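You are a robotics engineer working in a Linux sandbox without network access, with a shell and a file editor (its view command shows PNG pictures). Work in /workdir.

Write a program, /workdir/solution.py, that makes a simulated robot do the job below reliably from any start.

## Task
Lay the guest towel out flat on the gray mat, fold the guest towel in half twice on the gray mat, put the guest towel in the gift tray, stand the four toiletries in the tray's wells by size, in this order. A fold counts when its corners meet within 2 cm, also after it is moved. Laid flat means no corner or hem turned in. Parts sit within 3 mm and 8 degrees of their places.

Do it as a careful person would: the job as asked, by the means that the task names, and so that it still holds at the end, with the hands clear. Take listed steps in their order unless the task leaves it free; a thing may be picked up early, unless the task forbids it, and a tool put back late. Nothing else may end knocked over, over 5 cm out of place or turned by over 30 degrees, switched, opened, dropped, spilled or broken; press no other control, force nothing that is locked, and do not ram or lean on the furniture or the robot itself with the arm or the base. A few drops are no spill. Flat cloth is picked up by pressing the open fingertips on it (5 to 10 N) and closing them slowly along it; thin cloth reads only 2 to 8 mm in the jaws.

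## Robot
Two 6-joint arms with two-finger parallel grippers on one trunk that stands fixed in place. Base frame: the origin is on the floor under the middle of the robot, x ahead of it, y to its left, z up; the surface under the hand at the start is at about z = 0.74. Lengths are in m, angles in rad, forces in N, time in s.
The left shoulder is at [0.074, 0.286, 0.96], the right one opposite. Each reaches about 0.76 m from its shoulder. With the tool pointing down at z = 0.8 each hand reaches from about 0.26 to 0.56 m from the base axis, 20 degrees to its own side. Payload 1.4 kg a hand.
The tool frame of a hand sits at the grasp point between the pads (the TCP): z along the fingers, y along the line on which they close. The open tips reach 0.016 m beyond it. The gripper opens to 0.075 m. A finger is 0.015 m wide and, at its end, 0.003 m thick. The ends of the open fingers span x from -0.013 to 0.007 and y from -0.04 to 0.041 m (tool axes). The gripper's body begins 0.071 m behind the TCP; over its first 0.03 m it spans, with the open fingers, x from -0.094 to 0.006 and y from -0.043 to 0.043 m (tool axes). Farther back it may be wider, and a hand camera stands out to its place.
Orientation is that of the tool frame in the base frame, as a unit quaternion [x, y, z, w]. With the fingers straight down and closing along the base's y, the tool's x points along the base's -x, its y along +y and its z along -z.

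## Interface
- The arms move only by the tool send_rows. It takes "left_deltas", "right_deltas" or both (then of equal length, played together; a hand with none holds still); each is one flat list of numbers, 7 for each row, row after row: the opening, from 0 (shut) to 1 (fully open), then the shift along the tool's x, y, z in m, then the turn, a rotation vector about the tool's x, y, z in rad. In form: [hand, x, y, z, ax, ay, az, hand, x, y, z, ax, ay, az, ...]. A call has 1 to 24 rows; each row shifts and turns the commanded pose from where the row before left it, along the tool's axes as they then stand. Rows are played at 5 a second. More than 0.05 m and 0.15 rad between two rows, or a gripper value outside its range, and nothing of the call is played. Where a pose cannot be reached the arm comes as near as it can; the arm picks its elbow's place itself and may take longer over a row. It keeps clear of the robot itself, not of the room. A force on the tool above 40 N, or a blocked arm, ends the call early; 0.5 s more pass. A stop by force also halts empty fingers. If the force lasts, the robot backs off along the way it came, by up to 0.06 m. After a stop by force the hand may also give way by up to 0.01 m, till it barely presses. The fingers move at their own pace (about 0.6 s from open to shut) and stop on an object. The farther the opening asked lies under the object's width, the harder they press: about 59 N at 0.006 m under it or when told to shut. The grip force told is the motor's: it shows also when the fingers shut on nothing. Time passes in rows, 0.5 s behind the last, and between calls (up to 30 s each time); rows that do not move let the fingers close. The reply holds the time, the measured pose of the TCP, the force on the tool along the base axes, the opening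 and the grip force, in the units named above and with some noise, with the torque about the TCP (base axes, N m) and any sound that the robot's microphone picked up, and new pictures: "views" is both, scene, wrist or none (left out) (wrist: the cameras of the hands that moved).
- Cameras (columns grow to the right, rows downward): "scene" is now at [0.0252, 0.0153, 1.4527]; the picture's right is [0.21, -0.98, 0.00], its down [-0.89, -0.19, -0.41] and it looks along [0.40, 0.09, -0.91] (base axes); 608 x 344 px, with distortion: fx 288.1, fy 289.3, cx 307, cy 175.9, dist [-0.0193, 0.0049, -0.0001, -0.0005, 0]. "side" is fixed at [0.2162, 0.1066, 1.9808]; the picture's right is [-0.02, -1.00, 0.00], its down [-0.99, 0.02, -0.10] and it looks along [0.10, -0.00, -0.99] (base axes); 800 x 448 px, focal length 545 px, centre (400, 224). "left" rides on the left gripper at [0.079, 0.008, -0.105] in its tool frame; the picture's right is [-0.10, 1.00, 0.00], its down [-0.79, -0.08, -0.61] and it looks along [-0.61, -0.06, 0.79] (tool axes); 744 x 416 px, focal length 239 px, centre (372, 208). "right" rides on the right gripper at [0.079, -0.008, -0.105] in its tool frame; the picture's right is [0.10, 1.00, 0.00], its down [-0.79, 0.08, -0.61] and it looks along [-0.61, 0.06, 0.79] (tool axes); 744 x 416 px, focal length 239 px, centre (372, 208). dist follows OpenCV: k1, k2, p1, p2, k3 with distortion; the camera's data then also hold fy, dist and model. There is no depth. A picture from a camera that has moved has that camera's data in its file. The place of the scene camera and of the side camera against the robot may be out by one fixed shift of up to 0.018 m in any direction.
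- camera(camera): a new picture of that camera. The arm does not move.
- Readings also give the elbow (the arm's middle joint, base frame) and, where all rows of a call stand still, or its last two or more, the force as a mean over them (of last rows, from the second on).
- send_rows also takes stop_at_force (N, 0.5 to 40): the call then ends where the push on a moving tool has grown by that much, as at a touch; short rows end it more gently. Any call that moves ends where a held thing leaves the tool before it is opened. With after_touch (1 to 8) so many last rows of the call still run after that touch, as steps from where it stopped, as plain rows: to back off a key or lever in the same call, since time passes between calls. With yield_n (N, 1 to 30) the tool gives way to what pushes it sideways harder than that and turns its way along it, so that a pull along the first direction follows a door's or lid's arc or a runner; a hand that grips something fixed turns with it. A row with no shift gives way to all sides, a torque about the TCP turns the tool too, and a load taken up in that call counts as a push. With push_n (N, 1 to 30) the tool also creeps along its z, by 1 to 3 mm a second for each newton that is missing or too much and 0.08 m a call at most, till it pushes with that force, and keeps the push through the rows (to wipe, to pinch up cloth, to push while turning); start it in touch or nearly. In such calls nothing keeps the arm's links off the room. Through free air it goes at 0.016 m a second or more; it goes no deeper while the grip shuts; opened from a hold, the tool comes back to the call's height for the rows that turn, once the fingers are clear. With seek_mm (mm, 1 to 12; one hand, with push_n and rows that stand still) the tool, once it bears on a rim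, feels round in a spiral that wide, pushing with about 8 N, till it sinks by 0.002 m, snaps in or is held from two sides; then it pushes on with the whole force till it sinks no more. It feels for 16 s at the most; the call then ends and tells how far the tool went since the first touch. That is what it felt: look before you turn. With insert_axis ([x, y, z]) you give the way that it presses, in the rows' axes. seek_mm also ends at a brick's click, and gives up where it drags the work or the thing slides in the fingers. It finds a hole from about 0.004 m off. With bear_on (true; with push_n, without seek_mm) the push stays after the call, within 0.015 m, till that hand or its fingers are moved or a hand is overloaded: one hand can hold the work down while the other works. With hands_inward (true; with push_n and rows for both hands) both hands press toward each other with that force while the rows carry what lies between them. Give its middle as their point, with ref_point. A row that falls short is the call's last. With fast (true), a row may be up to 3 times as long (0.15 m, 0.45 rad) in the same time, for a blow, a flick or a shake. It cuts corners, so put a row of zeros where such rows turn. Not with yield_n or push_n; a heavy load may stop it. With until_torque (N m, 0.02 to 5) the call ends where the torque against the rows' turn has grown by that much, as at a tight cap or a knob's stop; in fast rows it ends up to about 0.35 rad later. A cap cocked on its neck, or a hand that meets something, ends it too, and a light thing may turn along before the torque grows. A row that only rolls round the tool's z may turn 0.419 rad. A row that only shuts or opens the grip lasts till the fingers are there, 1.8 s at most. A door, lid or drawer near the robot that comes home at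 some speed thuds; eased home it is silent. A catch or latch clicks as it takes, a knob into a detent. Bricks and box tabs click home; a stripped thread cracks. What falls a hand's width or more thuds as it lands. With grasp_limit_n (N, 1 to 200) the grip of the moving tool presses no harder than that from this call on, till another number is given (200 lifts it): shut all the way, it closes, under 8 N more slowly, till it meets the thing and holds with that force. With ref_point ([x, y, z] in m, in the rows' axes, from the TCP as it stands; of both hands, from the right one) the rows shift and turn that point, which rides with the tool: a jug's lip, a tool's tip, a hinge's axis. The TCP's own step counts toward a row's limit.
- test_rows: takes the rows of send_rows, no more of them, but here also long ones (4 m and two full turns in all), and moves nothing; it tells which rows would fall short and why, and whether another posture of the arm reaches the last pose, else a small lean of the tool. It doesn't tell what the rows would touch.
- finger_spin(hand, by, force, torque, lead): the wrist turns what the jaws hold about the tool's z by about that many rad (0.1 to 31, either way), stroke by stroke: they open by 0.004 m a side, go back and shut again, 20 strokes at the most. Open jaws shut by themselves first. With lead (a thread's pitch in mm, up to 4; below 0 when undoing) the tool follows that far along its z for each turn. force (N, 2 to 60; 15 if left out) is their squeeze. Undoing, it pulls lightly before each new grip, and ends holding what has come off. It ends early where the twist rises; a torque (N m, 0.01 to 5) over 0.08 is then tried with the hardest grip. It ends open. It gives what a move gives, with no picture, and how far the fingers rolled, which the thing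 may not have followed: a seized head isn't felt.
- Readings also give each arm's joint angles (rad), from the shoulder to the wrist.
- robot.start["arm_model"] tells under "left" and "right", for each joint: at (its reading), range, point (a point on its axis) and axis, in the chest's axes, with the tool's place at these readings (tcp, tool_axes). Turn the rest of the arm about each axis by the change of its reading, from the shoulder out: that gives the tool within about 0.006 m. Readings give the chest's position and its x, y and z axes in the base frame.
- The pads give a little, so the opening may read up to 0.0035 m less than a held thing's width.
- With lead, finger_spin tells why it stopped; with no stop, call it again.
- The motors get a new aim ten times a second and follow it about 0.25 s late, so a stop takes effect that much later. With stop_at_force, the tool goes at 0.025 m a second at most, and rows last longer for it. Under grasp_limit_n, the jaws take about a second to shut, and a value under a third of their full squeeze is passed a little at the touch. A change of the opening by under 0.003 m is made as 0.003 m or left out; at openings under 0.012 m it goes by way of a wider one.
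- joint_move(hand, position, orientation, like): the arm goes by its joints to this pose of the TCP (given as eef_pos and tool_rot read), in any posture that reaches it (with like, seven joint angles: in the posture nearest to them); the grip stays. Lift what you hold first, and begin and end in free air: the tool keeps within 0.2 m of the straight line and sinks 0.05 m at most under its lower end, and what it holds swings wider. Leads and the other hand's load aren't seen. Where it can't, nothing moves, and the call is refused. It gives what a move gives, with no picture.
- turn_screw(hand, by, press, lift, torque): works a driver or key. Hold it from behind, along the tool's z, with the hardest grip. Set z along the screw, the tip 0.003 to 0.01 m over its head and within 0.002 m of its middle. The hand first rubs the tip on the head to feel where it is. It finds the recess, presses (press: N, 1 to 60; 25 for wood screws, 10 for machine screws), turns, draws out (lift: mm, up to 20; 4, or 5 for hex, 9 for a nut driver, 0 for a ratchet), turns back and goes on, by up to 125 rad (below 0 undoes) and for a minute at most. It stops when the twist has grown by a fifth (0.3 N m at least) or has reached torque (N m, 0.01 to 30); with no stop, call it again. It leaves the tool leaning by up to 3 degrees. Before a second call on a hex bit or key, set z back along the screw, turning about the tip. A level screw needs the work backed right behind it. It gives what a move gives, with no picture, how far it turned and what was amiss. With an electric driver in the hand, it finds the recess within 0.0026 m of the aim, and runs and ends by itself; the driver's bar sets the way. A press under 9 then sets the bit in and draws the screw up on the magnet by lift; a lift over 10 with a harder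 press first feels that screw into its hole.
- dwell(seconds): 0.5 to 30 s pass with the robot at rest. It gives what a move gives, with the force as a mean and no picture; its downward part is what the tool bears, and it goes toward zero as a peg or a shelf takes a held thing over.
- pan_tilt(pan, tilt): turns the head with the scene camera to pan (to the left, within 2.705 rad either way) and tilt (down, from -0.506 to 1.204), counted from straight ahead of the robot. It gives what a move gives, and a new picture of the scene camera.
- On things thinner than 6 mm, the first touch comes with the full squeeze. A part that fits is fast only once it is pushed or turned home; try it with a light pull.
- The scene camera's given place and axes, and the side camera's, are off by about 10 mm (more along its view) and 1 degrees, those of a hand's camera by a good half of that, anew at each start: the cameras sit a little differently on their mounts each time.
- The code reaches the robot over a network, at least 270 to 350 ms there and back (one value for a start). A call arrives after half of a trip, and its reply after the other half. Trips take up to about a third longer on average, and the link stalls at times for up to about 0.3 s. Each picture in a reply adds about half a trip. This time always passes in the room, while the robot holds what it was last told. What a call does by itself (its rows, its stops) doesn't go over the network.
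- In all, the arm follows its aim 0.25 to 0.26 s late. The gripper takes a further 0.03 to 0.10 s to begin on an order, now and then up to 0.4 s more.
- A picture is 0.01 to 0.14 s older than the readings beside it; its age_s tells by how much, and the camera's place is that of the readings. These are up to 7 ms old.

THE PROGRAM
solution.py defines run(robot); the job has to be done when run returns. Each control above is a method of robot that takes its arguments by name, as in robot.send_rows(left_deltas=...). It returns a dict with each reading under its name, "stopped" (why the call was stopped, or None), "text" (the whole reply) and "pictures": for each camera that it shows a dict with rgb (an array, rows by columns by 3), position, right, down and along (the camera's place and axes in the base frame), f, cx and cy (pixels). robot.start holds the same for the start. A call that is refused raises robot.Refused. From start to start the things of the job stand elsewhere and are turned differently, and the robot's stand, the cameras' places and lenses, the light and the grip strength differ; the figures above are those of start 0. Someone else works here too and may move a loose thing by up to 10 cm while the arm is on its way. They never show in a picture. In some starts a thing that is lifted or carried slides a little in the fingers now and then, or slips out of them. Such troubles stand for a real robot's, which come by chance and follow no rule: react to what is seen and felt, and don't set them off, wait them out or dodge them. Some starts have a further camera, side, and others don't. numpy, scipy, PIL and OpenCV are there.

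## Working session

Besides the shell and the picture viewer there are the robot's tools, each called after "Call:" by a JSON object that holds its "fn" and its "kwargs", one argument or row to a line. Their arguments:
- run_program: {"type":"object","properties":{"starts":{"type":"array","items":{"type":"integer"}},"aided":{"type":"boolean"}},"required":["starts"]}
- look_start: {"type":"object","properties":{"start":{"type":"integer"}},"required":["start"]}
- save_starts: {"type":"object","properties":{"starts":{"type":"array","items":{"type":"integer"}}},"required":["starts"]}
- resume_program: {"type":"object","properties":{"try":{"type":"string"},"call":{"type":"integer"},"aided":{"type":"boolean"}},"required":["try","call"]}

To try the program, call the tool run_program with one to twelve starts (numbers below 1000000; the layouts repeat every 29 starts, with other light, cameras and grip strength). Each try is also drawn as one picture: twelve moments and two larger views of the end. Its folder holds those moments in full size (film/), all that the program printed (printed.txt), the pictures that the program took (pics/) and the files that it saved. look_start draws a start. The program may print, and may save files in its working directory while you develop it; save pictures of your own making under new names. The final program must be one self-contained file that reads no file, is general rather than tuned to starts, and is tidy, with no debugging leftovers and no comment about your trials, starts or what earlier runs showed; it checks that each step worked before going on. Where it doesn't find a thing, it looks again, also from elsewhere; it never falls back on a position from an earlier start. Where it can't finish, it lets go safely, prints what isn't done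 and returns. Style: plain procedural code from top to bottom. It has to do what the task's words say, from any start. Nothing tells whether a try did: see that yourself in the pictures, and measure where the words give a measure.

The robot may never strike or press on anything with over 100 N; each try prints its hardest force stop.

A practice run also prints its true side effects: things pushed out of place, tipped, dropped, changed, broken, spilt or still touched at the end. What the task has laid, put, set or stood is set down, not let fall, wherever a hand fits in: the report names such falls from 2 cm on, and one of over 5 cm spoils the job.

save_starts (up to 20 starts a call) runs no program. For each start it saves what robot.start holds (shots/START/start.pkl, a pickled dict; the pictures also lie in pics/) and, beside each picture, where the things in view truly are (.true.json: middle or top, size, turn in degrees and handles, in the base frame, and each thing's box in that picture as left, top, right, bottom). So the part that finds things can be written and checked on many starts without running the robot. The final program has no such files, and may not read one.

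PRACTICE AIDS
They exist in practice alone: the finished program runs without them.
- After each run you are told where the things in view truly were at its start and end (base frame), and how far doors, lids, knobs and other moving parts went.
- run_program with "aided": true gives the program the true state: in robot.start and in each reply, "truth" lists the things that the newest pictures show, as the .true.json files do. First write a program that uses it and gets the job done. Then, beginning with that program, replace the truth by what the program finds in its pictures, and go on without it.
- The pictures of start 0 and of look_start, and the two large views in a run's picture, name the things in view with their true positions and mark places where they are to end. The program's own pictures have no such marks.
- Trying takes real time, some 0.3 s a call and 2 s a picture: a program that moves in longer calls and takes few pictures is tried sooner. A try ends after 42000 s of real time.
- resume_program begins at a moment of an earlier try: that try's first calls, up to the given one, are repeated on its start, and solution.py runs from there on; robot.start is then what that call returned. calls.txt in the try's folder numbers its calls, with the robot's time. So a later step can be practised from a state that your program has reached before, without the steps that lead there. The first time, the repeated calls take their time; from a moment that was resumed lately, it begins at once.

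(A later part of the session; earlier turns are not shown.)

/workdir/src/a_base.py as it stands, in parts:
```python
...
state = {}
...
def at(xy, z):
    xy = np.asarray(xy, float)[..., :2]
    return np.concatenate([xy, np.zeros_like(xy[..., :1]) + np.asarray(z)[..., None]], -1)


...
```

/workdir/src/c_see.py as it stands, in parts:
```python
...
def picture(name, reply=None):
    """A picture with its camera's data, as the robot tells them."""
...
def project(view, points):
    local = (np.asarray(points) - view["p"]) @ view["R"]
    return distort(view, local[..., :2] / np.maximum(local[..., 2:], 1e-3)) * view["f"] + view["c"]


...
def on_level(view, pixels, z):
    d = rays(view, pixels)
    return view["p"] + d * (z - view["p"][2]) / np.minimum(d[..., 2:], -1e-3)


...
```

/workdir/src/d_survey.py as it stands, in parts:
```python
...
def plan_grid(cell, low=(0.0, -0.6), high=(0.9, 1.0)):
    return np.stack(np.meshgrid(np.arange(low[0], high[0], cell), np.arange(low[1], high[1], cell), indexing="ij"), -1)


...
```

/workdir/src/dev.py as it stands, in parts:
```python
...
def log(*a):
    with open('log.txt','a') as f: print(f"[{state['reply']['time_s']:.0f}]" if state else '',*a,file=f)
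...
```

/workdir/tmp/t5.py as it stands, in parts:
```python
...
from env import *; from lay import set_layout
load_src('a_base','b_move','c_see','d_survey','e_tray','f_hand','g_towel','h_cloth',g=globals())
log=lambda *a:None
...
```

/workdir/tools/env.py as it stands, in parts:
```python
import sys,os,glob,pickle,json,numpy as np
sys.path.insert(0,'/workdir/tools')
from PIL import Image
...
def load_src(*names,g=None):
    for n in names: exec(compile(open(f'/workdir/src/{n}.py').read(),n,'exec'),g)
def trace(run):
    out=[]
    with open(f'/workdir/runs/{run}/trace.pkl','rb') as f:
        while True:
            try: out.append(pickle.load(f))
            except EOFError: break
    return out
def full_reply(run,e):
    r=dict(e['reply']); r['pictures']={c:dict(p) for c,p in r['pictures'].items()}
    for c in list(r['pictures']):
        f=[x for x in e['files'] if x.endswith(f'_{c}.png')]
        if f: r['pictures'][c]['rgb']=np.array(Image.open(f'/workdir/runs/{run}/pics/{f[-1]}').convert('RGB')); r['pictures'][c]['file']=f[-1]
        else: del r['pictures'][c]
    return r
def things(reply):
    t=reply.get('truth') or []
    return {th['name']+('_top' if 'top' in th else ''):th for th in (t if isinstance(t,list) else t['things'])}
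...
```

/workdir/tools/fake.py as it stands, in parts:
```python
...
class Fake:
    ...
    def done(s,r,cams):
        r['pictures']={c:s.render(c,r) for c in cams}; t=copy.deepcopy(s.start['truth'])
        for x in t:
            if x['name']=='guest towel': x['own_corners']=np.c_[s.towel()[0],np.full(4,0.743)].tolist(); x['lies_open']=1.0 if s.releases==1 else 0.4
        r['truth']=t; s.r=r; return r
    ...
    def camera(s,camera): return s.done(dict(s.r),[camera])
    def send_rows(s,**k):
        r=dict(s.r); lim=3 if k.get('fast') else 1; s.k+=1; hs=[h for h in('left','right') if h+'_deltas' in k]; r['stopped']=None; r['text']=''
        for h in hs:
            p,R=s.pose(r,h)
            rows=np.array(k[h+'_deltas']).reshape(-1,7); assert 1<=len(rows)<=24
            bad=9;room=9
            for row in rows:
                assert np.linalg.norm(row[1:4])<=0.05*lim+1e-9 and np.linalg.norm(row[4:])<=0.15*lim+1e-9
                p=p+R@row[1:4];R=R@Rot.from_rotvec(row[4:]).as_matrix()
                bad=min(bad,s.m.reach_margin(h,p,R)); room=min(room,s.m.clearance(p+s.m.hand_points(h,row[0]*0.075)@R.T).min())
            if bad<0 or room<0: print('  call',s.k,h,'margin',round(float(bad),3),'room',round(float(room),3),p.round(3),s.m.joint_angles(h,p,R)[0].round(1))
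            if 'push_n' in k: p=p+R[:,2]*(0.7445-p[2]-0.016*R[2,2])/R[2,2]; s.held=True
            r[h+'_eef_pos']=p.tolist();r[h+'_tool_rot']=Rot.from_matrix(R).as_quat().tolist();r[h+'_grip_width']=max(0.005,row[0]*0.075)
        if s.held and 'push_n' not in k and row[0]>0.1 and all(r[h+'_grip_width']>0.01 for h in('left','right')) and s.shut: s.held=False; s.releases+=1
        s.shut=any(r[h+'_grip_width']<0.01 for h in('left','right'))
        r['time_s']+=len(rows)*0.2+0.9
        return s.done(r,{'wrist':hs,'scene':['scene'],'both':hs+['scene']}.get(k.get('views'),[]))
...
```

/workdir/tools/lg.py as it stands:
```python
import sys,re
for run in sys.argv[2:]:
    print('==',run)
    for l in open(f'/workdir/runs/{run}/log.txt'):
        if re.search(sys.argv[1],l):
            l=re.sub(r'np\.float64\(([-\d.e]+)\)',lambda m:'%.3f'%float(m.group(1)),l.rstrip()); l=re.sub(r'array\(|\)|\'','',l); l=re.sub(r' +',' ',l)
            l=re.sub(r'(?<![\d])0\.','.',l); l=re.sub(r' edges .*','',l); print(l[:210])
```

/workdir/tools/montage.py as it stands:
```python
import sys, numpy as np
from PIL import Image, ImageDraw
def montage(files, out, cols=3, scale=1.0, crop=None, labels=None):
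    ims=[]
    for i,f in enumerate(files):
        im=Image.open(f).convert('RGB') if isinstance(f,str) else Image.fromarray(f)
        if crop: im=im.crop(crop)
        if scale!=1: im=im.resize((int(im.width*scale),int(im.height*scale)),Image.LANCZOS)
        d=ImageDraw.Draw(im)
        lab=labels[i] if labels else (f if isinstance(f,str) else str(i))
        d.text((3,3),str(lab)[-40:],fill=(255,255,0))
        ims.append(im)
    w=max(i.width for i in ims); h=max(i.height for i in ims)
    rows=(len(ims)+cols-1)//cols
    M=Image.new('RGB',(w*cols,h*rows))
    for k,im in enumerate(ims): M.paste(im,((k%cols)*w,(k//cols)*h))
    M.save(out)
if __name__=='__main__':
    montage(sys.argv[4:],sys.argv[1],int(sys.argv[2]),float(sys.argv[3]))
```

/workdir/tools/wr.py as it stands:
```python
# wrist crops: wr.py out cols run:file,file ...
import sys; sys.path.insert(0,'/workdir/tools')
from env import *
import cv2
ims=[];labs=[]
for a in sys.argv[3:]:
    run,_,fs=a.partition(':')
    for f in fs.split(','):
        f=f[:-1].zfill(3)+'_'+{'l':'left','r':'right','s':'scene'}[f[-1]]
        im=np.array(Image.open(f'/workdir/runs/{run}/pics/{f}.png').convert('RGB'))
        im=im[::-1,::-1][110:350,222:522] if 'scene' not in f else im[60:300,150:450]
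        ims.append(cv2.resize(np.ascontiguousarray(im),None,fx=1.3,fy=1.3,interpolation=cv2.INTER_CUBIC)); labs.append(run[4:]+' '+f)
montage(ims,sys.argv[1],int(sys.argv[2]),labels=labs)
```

```bash
cd /workdir; cat > tools/summ.py <<'E'
import sys,re,glob
for d in sorted(glob.glob(f'/workdir/runs/{sys.argv[1]}_start*'),key=lambda s:int(s.split('start')[-1])):
    out=[]
    for l in open(d+'/log.txt'):
        m=re.match(r'\[\d+\] (look\d+|fold1|fold2|moved|\w+) TOWEL .* open ([\d.]+)',l)
        if m and re.match('look|fold[12]$|moved',m.group(1)): out.append(f'{m.group(1)}={m.group(2)}')
        elif m and m.group(1)=='trailed': out.append('T')
        elif l.startswith("[0] {"): out.append(','.join(map(str,list(eval(l[4:]).values())[:4])))
        elif re.match(r'\[\d+\] spread',l): out.append('S')
        elif re.match(r'\[\d+\] by hem',l): out.append('hem')
        elif re.match(r'\[\d+\] closed',l): out.append(l.split()[2][0]+'%.1f'%(float(l.split()[-1])*1000))
        elif re.match(r'\[\d+\] drift \w+ None',l): out.append('nodrift')
        elif 'MISS' in l: out.append('MISS')
        elif 'FLAT' in l: out.append('FLAT')
        elif 'refused' in l: out.append('REF')
        elif 'stopped in' in l or 'left the' in l: out.append('STOP#'+l.split()[0][1:])
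        elif 'NOTE' in l: out.append('NOTE#'+l.split()[0][1:])
    print(d.split('/')[-1],' '.join(out))
E
python tools/summ.py 015; grep -h refused runs/015_*/log.txt | head -2
cat > tools/plan.py <<'E'
# montage of scene pictures in plan view at logged tags; usage: plan.py out cols TAGREGEX run [run...]   (run may be NNN for all starts)
import sys,re; sys.path.insert(0,'/workdir/tools')
from env import *
load_src('a_base','b_move','c_see','d_survey',g=globals())
ims=[];labs=[];runs=[]
for a in sys.argv[4:]: runs+=[a] if '_' in a else sorted((os.path.basename(d) for d in glob.glob(f'/workdir/runs/{a}_start*')),key=lambda s:int(s.split('start')[-1]))
for run in runs:
    tr=trace(run); n=0; state.update({k:v for k,v in tr[-1]['st'].items()}); m=state['mat']
    for l in open(f'/workdir/runs/{run}/log.txt'):
        if l.startswith('  #'): n=int(l.split()[0][1:])
        t=re.match(r'\[\d+\] (\w+) TOWEL',l)
        if not t or not re.fullmatch(sys.argv[3],t.group(1)): continue
        r=full_reply(run,tr[n])
        if 'scene' not in r['pictures']: continue
        v=picture('scene',r); lo=[-0.27,-0.45 if t.group(1) in('moved','laid4') else -0.2]
        g=plan_grid(0.002,m[:2]+lo,m[:2]+lo+[0.46,0.62])[::-1,::-1]
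        px=project(v,at(g,0.745)).astype(np.float32); im=cv2.remap(v['rgb'],px[...,0],px[...,1],cv2.INTER_CUBIC)
        T=things(r).get('guest towel')
        if T:
            for c,nm in zip(T['own_corners'],'ABCD'):
                q=on_level(v,project(v,c),0.745)[:2]; q=((g[0,0]-q)/0.002)[::-1].astype(int)
                cv2.circle(im,tuple(map(int,q)),2,(255,0,0),-1); cv2.putText(im,nm,(int(q[0])+3,int(q[1])-3),0,0.4,(255,255,0))
        ims.append(im); labs.append(f"{run[9:]} {t.group(1)} #{n} {T and T['lies_open']}")
montage(ims,sys.argv[1],int(sys.argv[2]),labels=labs)
E
python tools/plan.py tmp/a.png 6 'trailed|look[1-9]' 015_start348 015_start60 015_start180 015_start123 015_start166 015_start215
```

```text
015_start44 clamp,0.47,-1.2,0.38 look0=0.31 l3.9 NOTE#15 MISS look1=0.34 l4.9 T MISS look2=0.45 l4.2 T MISS look3=0.4
015_start60 clamp,0.4,-1.2,0.33 look0=0.31 l3.9 T r4.0 S look1=1.0 FLAT r5.3 l8.3 fold1=0.51 l4.8 fold2=0.31 l2.9 moved=0.34
015_start97 clamp,0.34,-1.2,0.33 look0=0.31 l0.8 l3.9 T MISS look1=0.32 l8.2 T MISS look2=0.4 l3.9 T MISS look3=0.28
015_start123 clamp,0.47,-0.6,0.35 look0=0.31 l3.7 T r4.7 S look1=0.72 hem r5.9 l4.7 S look2=0.71 hem STOP#52 r7.1 l4.7 S look3=0.69
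015_start166 clamp,0.4,-0.6,0.35 look0=0.31 l3.2 T r6.1 S look1=0.58 l6.2 T MISS look2=0.4 l5.2 T r6.5 S look3=0.54
015_start180 clamp,0.47,-1.7,0.35 look0=0.31 l3.8 T STOP#23 r4.2 S look1=1.0 FLAT r4.2 l5.1 fold1=0.51 l8.0 fold2=0.28 l3.5 moved=0.29
015_start215 clamp,0.4,-1.7,0.35 look0=0.31 l3.0 T r5.3 S look1=0.64 l4.6 T r4.3 S look2=0.47 l4.6 T STOP#68 r4.0 S look3=0.4
015_start235 nip,0.47,-1.2,0.35 look0=0.31 l6.7 T MISS look1=0.4 l6.2 T MISS look2=0.38 l3.1 T MISS look3=0.39
015_start277 nip,0.4,-1.2,0.35 look0=0.31 l5.3 T r4.3 S look1=0.37 l7.9 T r4.6 S look2=0.43 l4.3 T r4.3 S look3=0.97
015_start314 nip,0.47,-0.4,0.35 look0=0.31 l6.6 T MISS look1=0.31 l4.2 T MISS look2=0.35 STOP#39 l19.2 NOTE#40 MISS look3=0.24
015_start338 nip,0.34,-1.2,0.33 look0=0.31 l7.0 T r4.6 S look1=0.5 l6.7 T MISS look2=0.42 l3.8 T MISS look3=0.31
015_start348 clamp,0.47,-1.2,0.33 look0=0.31 l4.1 T r5.6 S look1=0.78 hem r6.7 l4.1 S look2=0.82 hem r5.9 l3.3 S look3=0.83
```

View /workdir/tmp/a.png

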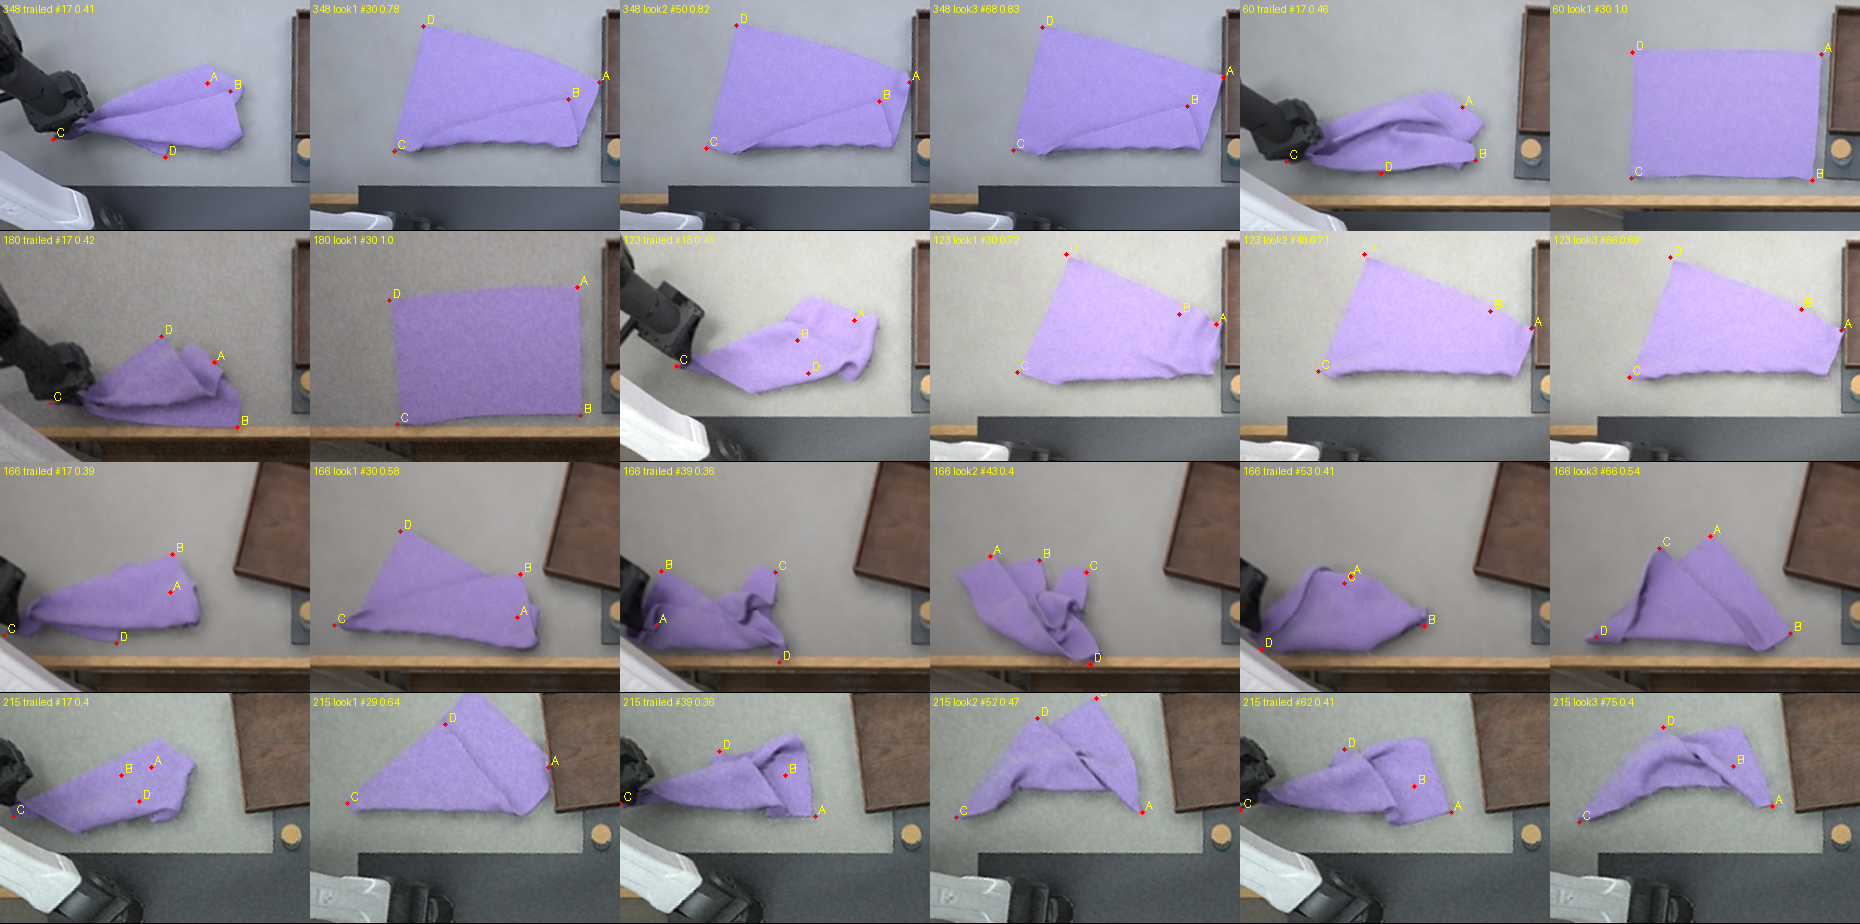

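```bash
cd /workdir; python tools/plan.py tmp/a.png 6 'trailed|look[1-9]' 015_start44 015_start97 015_start235 015_start277 015_start314 015_start338;  python tools/lg.py '^\[.*(drift|down|closed|TOWEL|uneven|side)' 015_start60 015_start180 | cut -c1-170
```

```text
== 015_start60
[0] {grip: clamp, H: .4, yaw: -1.2, down: .33, attempts: 3, off1: .0, off2: .0, jaw1: .032, jaw2: .06}
[14] look0 TOWEL [[.403, .538, .743], [.375, .381, .743], [.344, .329, .743], [.457, .526, .787]] open .31 top .799
[14] uneven [11.9424 12.3386 1.1416 3.407 . ]
[24] drift left [ .0015 -.0005] [-.573 . ] [.3779 .3394]
[30] down left [.0019 .002 .0055] [-.567 .0506 .0015]
[34] closed left [.0007 .0025 .003 ] .0039
[38] hung TOWEL [[.392, .203, .743], [.263, .076, .847], [.326, .228, 1.148], [.278, .157, .929]] open .1 top 1.151
[43] trailed TOWEL [[.398, .213, .743], [.285, .184, .758], [.277, .542, .776], [.265, .376, .743]] open .46 top .778
[46] drift right [-.0115 .004 ] [2.0222 .35 ] [.3077 .2178]
[53] down right [-.0014 .0009 .0055] [ 2.0207 -.054 .3543]
[57] closed right [-.005 .0025 .0045] .004
[62] hung2 TOWEL [[.551, .115, .806], [.561, .153, 1.002], [.558, .499, 1.019], [.563, .486, .78]] open .17 top 1.025
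[67] laid TOWEL [[.505, .115, .743], [.277, .15, .744], [.263, .491, .767], [.506, .492, .746]] open .97 top .772
[74] look1 TOWEL [[.504, .115, .743], [.251, .134, .743], [.255, .496, .744], [.506, .492, .746]] open 1.0 top .751
[74] uneven [.5583 .4533 .4655 .3889 . ]
[78] drift right [-.0045 -.0015] [1.5523 .4 ] [.3786 .1452]
[84] down right [-.0025 -.0017 -. ] [1.5515 .0081 .393 ]
[91] closed right [.0001 .0031 .0005] .0053
[94] drift left [-.001 .002] [1.5523 . ] [.3848 .4756]
[99] down left [.0018 .0002 .0043] [ 1.5567 -.0106 -.0078]
[106] closed left [ .0035 -.0001 .0049] .0083
[109] lifted TOWEL [[.377, .126, .77], [.366, .125, .773], [.422, .494, .776], [.429, .491, .793]] open .14 top .896
[112] hung3 TOWEL [[.449, .137, .768], [.444, .134, .772], [.482, .507, .768], [.489, .504, .786]] open .14 top .893
[116] laid3 TOWEL [[.411, .125, .748], [.406, .123, .743], [.412, .501, .745], [.399, .501, .751]] open .49 top .762
[122] fold1 TOWEL [[.416, .128, .748], [.41, .126, .743], [.417, .498, .745], [.405, .498, .752]] open .51 top .76
[122] uneven [.6606 .7475 .755 .3461 . ] [[.2906 .5084]
[122] side 1 [(.277, .160, (.408, .240]
[126] drift left [-.001 -. ] [.0031 . ] [.3542 .3166]
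[133] down left [-.0032 .0004 .0046] [ .0019 -.0025 -.0051]
[135] closed left [-.0043 .0005 .0059] .0048
[138] lifted TOWEL [[.446, .31, .78], [.381, .251, .743], [.352, .383, .744], [.405, .339, .767]] open .14 top .955
[141] hung3 TOWEL [[.441, .455, .776], [.344, .36, .743], [.338, .475, .744], [.402, .483, .765]] open .13 top .952
[146] laid3 TOWEL [[.429, .386, .743], [.355, .313, .743], [.293, .447, .744], [.401, .406, .755]] open .3 top .784
[152] fold2 TOWEL [[.43, .387, .743], [.355, .314, .743], [.293, .447, .744], [.402, .407, .75]] open .31 top .785
[152] uneven [4.7624 1.5673 .4485 5.8041 . ] [[.238 .3884]
[155] drift left [ .0005 -.001 ] [.5429 .15 ] [.3609 .2384]
[162] down left [-.0013 -.0002 .0146] [.5433 .1727 .1519]
[167] closed left [-.0027 .0005 .0105] .0029
[170] lifted4 TOWEL [[.387, .375, .805], [.299, .262, .743], [.274, .414, .743], [.353, .398, .797]] open .14 top .98
[177] hung4 TOWEL [[.587, -.081, .783], [.48, .108, .745], [.618, .112, .743], [.581, -.067, .779]] open .19 top .956
[181] laid4 TOWEL [[.524, -.086, .758], [.482, .108, .744], [.608, .081, .743], [.534, -.069, .767]] open .33 top .812
[188] moved TOWEL [[.524, -.086, .758], [.482, .107, .744], [.61, .081, .743], [.534, -.069, .767]] open .34 top .812
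== 015_start180
[0] {grip: clamp, H: .47, yaw: -1.7, down: .35, attempts: 3, off1: .0, off2: .0, jaw1: .04, jaw2: .06}
[13] look0 TOWEL [[.453, .538, .743], [.425, .382, .743], [.394, .329, .743], [.507, .526, .787]] open .31 top .799
[13] uneven [11.1752 12.0543 1.3132 3.4352 . ]
[24] drift left [.0005 .0005] [-.573 . ] [.428 .3342]
[29] down left [.0021 .001 .003 ] [-.571 .0551 .0066]
[33] closed left [-.001 .0019 .0019] .0038
[39] hung TOWEL [[.397, .17, .804], [.295, .197, .906], [.363, .225, 1.215], [.364, .209, .986]] open .12 top 1.218
[44] trailed TOWEL [[.4, .226, .743], [.269, .181, .743], [.303, .531, .778], [.451, .333, .745]] open .42 top .783
[47] drift right [-.004 .0015] [1.5708 .25 ] [.2971 .2012]
[54] down right [-.0017 -.0044 .0013] [ 1.571 -.046 .241]
[58] closed right [-.0042 -.0018 .002 ] .0042
[64] hung2 TOWEL [[.578, .113, .772], [.587, .119, 1.025], [.583, .48, 1.015], [.597, .474, .782]] open .13 top 1.025
[68] laid TOWEL [[.55, .12, .743], [.301, .125, .771], [.288, .482, .766], [.52, .495, .747]] open .96 top .771
[75] look1 TOWEL [[.55, .12, .743], [.292, .115, .743], [.273, .479, .746], [.52, .495, .747]] open 1.0 top .748
[75] uneven [.5783 .2733 .4783 .6799 . ]
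[79] drift right [-.0045 -.0025] [1.634 .5 ] [.421 .135]
[84] down right [ .0006 .0029 -.0017] [1.6297 .0045 .5127]
[86] closed right [ .0035 .0093 -.0017] .0042
[89] drift left [ .0005 -.0005] [1.634 . ] [.4001 .4648]
[94] down left [.0004 .0002 .0032] [ 1.6293 .0016 -.0086]
[101] closed left [ .0014 -.0006 .0028] .0051
[104] lifted TOWEL [[.415, .109, .781], [.407, .117, .768], [.399, .49, .771], [.419, .483, .772]] open .12 top .898
[107] hung3 TOWEL [[.487, .107, .771], [.476, .115, .76], [.481, .487, .768], [.501, .481, .769]] open .11 top .896
[111] laid3 TOWEL [[.434, .104, .749], [.443, .113, .743], [.431, .488, .743], [.439, .481, .753]] open .51 top .764
[117] fold1 TOWEL [[.44, .108, .749], [.447, .117, .743], [.431, .487, .743], [.439, .481, .753]] open .51 top .774
[117] uneven [.8028 .2547 .5748 .777 . ] [[.3336 .4825]
[117] side 1 [(.379, .160, (.534, .400]
[121] drift left [-.001 -.0005] [-.016 . ] [.3856 .2947]
[127] down left [-.0004 .0008 .0055] [-.02 -.0015 -.0036]
[135] closed left [-.002 .0022 .0059] .008
[138] lifted TOWEL [[.464, .254, .782], [.422, .284, .751], [.435, .286, .761], [.443, .299, .778]] open .1 top .955
[141] hung3 TOWEL [[.456, .413, .772], [.414, .439, .747], [.425, .445, .753], [.43, .459, .771]] open .09 top .951
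[145] laid3 TOWEL [[.453, .345, .743], [.408, .405, .743], [.415, .406, .749], [.422, .393, .758]] open .26 top .784
[151] fold2 TOWEL [[.453, .346, .743], [.408, .406, .743], [.415, .407, .749], [.422, .394, .757]] open .28 top .777
[151] uneven [2.3675 1.5858 1.4278 1.0468 . ] [[.3008 .3817]
[155] drift left [ .0025 -.0005] [.1454 .15 ] [.3836 .2308]
[159] down left [.0012 .0021 .0116] [.1449 .1665 .1435]
[164] closed left [.0009 .0008 .0072] .0035
[167] lifted4 TOWEL [[.46, .361, .805], [.352, .384, .743], [.367, .403, .743], [.421, .405, .797]] open .1 top .98
[173] hung4 TOWEL [[.581, -.101, .796], [.524, .097, .746], [.645, .097, .743], [.611, -.089, .792]] open .2 top .968
[177] laid4 TOWEL [[.552, -.091, .758], [.491, .09, .779], [.642, .065, .746], [.582, -.086, .76]] open .28 top .827
[184] moved TOWEL [[.552, -.092, .758], [.491, .09, .778], [.641, .068, .743], [.581, -.088, .758]] open .29 top .822
```

View /workdir/tmp/a.png

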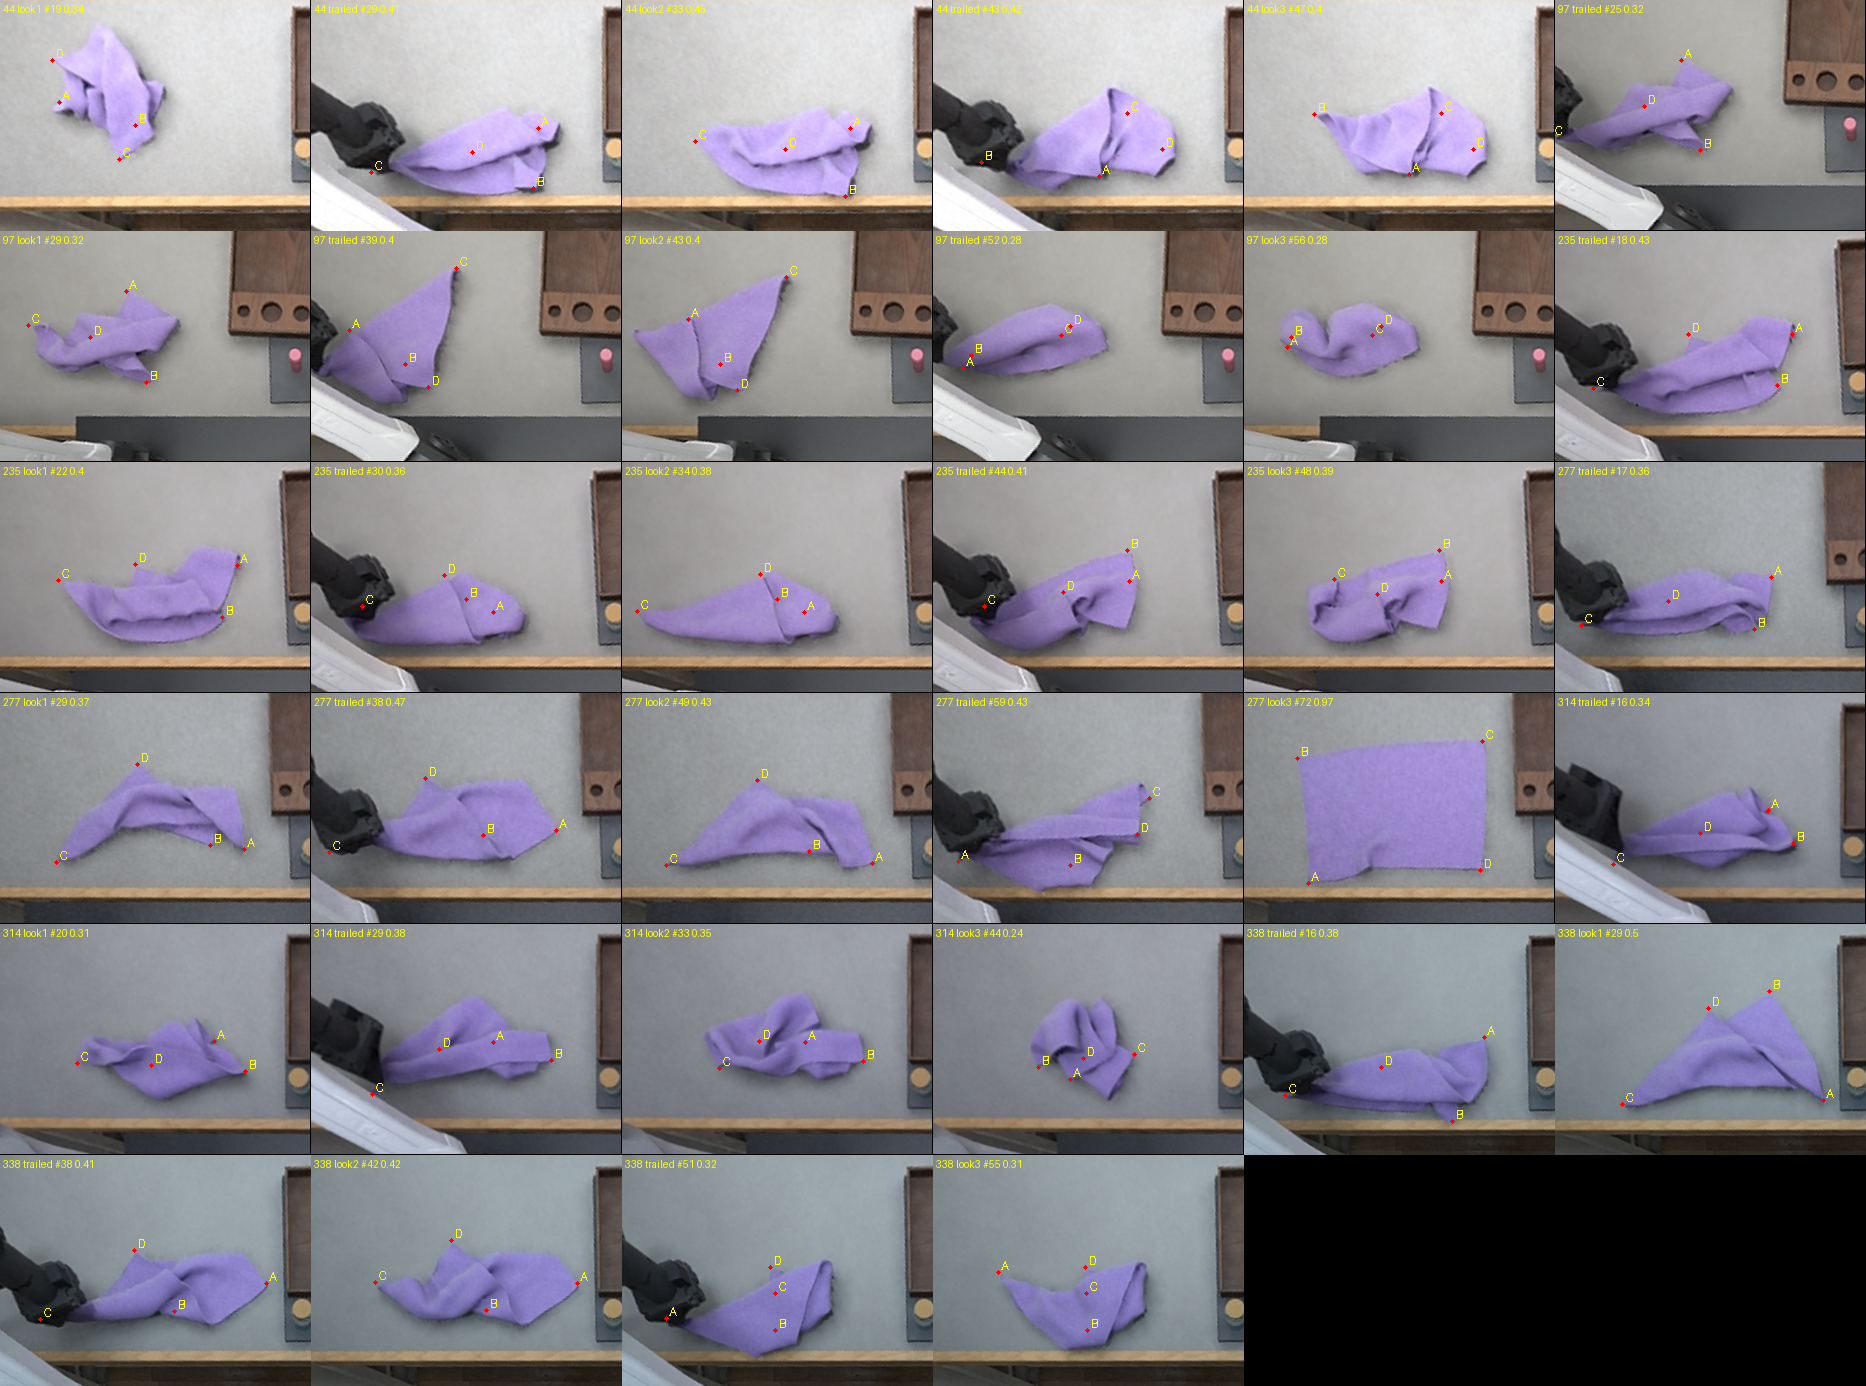

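```bash
cd /workdir; for r in 60 180; do python tools/lg.py '  #(4[3-9]|[5-7][0-9]) ' 015_start$r | sed -E 's/t=[0-9.]+ real=[0-9]+ //; s/send_rows//; s/_deltas//g' | cut -c1-200; done
```

```text
== 015_start60
 #43  {right: 3, left: 3} l [.4653, .4886, .8996] F[-9.8, -5.7, -.9] w.005 g6.0 r [.4496, .1409, .9027] F[-9.0, -8.5, -2.0] w.0029 g54.8 []
 #44  {right: 2, left: 2, views: scene} l [.4654, .4887, .8996] F[-7.5, -4.7, -2.1] w.005 g6.9 r [.4506, .1416, .9025] F[-9.7, -9.6, -1.6] w.0029 g55.3 [056_scene.png]
 #45  {right: 13, left: 13, views: scene} l [.2937, .484, .7643] F[.1, -.6, 4.6] w.0051 g7.4 r [.2844, .1398, .7634] F[2.0, 4.9, -.4] w.0029 g55.2 [057_scene.png]
 #46  {right: 8, left: 8, views: wrist} l [.2714, .494, .8217] F[1.0, .1, -1.6] w.034 g.1 r [.2582, .1435, .8195] F[2.7, 6.8, -2.3] w.0338 g.1 [058_left.png, 058_right.pn
 #47  {left: 11, right: 11, fast: True} l [.0967, .5453, .9734] F[.4, -3.2, -1.0] w.075 g.0 r [.2615, -.4833, .9696] F[-3.2, 3.1, -1.9] w.075 g.1 []
 #48 t=None real=815 camera {camera: scene} [061_scene.png]
 #49  {left: 11, fast: True, views: wrist} l [.3447, .3142, .8129] F[-1.0, -.9, 3.5] w.075 g.0 [062_left.png]
 #50  {left: 3} l [.3452, .3158, .7719] F[.0, -.4, 2.4] w.0603 g.0 []
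 #51  {left: 1} l [.356, .3151, .7723] F[-5.4, .4, 1.9] w.0603 g.1 []
 #52  {left: 1} l [.3513, .3146, .7718] F[1.9, 1.1, -2.3] w.0603 g.2 []
 #53  {push_n: 8.0, left: 8, views: wrist} l [.3487, .315, .7608] F[-1.6, -.5, 12.4] w.0603 g.0 [067_left.png]
 #54  {push_n: 8.0, left: 6, views: wrist} l [.3478, .3151, .7622] F[-1.8, -.5, 12.3] w.0048 g54.8 [068_left.png]
 #55  {left: 9, views: both} l [.3532, .3163, .9507] F[-.4, .1, -3.6] w.0042 g55.4 [069_left.png, 069_scene.png]
 #56  {left: 4} l [.3511, .4486, .9477] F[-4.9, -1.8, -2.5] w.004 g54.8 []
 #57  {left: 2, views: scene} l [.3512, .4499, .948] F[-6.1, -2.4, -2.9] w.004 g54.7 [071_scene.png]
 #58  {left: 16, views: scene} l [.3529, .2365, .773] F[-4.9, 3.7, 2.8] w.004 g54.9 [072_scene.png]
 #59  {left: 8, views: wrist} l [.3546, .2133, .8273] F[.0, .9, -3.3] w.0454 g.2 [073_left.png]
 #60  {left: 11, fast: True} l [.0969, .5449, .9729] F[-1.3, -6.0, -2.4] w.075 g.0 []
 #61 t=None real=1011 camera {camera: scene} [075_scene.png]
 #62  {left: 11, fast: True, views: wrist} l [.3752, .2136, .8195] F[-.9, .0, 2.7] w.075 g.0 [076_left.png]
 #63  {left: 3} l [.3772, .2111, .7831] F[.0, .6, 2.5] w.0642 g.1 []
 #64  {left: 1} l [.3788, .2068, .7822] F[-3.7, 3.3, 1.9] w.0642 g.0 []
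 #65  {left: 1} l [.3753, .2085, .781] F[5.7, -2.4, -2.5] w.0642 g.1 []
 #66  {push_n: 3.0, insert_axis: [.15555931634792183, -.17505988479140921, .9721909976101322], left: 8, views: wrist} l [.3758, .208, .7758] F[-.3, .0, 3.0] w.0642 g.0 [080_lef
 #67  {left: 13} l [.3674, .2257, .7718] F[2.0, -1.5, -.3] w.0159 g.2 []
 #68  {left: 4, views: wrist} l [.3627, .2297, .7717] F[1.3, -1.2, .7] w.0029 g55.5 [083_left.png]
 #69  {left: 10, views: scene} l [.3006, .3382, .9822] F[.2, -.8, -4.7] w.0029 g54.9 [084_scene.png]
 #70  {left: 22} l [.562, .0058, .9579] F[-4.5, 2.6, .2] w.0029 g54.3 []
 #71  {left: 3, views: scene} l [.5626, .0047, .9563] F[-.2, -.6, 1.2] w.0029 g54.7 [086_scene.png]
 #72  {left: 15, views: scene} l [.3702, .0208, .7825] F[4.6, -3.8, -2.6] w.0029 g54.9 [087_scene.png]
 #73  {left: 8, views: wrist} l [.3641, .0147, .845] F[.6, 1.7, -3.7] w.0454 g.2 [088_left.png]
 #74  {left: 15, fast: True} l [.0965, .5461, .9772] F[-.5, -6.9, -2.5] w.0747 g.1 []
 #75 t=None real=1251 camera {camera: scene} [090_scene.png]
== 015_start180
 #43  {right: 2, left: 2, views: scene} l [.4867, .4647, .8945] F[-5.6, -3.0, .3] w.0051 g7.8 r [.484, .1204, .8915] F[1.6, 2.6, -1.8] w.0038 g47.6 [055_scene.png]
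 #44  {right: 13, left: 13, views: scene} l [.315, .4652, .7602] F[.2, -.8, 3.8] w.0051 g8.4 r [.3237, .1253, .7622] F[1.1, 1.7, 3.7] w.0038 g47.4 [056_scene.png]
 #45  {right: 8, left: 8, views: wrist} l [.2951, .4734, .8185] F[.4, .4, -3.4] w.0339 g.1 r [.2969, .1258, .8185] F[1.6, 2.0, -3.3] w.0339 g.1 [057_left.png, 057_right.p
 #46  {left: 11, right: 11, fast: True} l [.0902, .5547, .9734] F[-1.6, -5.6, -2.3] w.0749 g.0 r [.2577, -.4805, .9679] F[-5.2, 4.1, -2.7] w.0749 g.0 []
 #47 t=None real=803 camera {camera: scene} [060_scene.png]
 #48  {left: 11, fast: True, views: wrist} l [.3815, .2992, .8118] F[.0, -1.0, 2.9] w.0749 g.1 [061_left.png]
 #49  {left: 3} l [.3807, .2996, .7705] F[-.6, -.2, 3.1] w.0602 g.0 []
 #50  {left: 1} l [.3854, .2983, .7707] F[-6.0, .6, 1.2] w.0602 g.0 []
 #51  {left: 1} l [.3846, .2988, .7712] F[6.4, -.1, -3.0] w.0602 g.0 []
 #52  {push_n: 8.0, left: 8, views: wrist} l [.3834, .299, .7609] F[-.9, -.5, 12.7] w.0602 g.1 [066_left.png]
 #53  {push_n: 8.0, left: 6, views: wrist} l [.3819, .3003, .7613] F[.0, -.2, 11.2] w.008 g23.6 [067_left.png]
 #54  {left: 9, views: both} l [.3907, .3012, .9514] F[.6, -1.2, -3.0] w.0074 g20.2 [069_left.png, 069_scene.png]
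 #55  {left: 4} l [.3878, .4346, .9493] F[-6.0, -2.3, -1.9] w.007 g18.8 []
 #56  {left: 2, views: scene} l [.3885, .435, .9495] F[-2.0, -1.2, -.4] w.007 g19.6 [071_scene.png]
 #57  {left: 16, views: scene} l [.3856, .2169, .776] F[-4.6, 3.4, 3.8] w.0067 g17.0 [072_scene.png]
 #58  {left: 8, views: wrist} l [.389, .191, .8285] F[1.1, -.1, -1.9] w.0448 g.1 [073_left.png]
 #59  {left: 11, fast: True} l [.0893, .5503, .9751] F[-1.1, -5.9, -3.2] w.0749 g.0 []
 #60 t=None real=1058 camera {camera: scene} [075_scene.png]
 #61  {left: 11, fast: True, views: wrist} l [.3866, .2013, .8204] F[-.4, .2, 1.6] w.0749 g.0 [076_left.png]
 #62  {left: 3} l [.3882, .2013, .7834] F[-.6, -.4, 2.3] w.0634 g.1 []
 #63  {push_n: 3.0, left: 8, views: wrist} l [.39, .2028, .7739] F[-.9, -.9, 2.6] w.0634 g.0 [078_left.png]
 #64  {left: 13} l [.3893, .2206, .7709] F[2.8, -2.5, 1.6] w.0157 g.7 []
 #65  {left: 4, views: wrist} l [.387, .225, .7705] F[-2.2, 1.2, .0] w.0035 g52.1 [081_left.png]
 #66  {left: 11, views: scene} l [.3735, .357, .9794] F[-1.2, -1.5, -2.4] w.0035 g52.0 [082_scene.png]
 #67  {left: 19} l [.6126, -.0169, .964] F[-12.4, 6.0, -3.6] w.0035 g52.1 []
 #68  {left: 3, views: scene} l [.6127, -.0176, .9641] F[1.4, -1.9, 1.6] w.0035 g52.2 [084_scene.png]
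 #69  {left: 15, views: scene} l [.4241, -.0135, .7906] F[6.7, -4.9, -3.2] w.0035 g52.2 [085_scene.png]
 #70  {left: 8, views: wrist} l [.4123, -.018, .8498] F[.5, .5, -3.9] w.0451 g.0 [086_left.png]
 #71  {left: 15, fast: True} l [.0888, .5538, .976] F[-1.3, -5.7, -3.2] w.0749 g.2 []
 #72 t=None real=1313 camera {camera: scene} [088_scene.png]
```

```bash
cd /workdir; python tools/wr.py tmp/a.png 5 015_start180:60s,61l,66l,67l,69l,69s,71s,72s,73l,75s,76l,78l,81l,82s,88s 015_start60:67l,68l,69l,75s,80l
```

```text
(no output)
```

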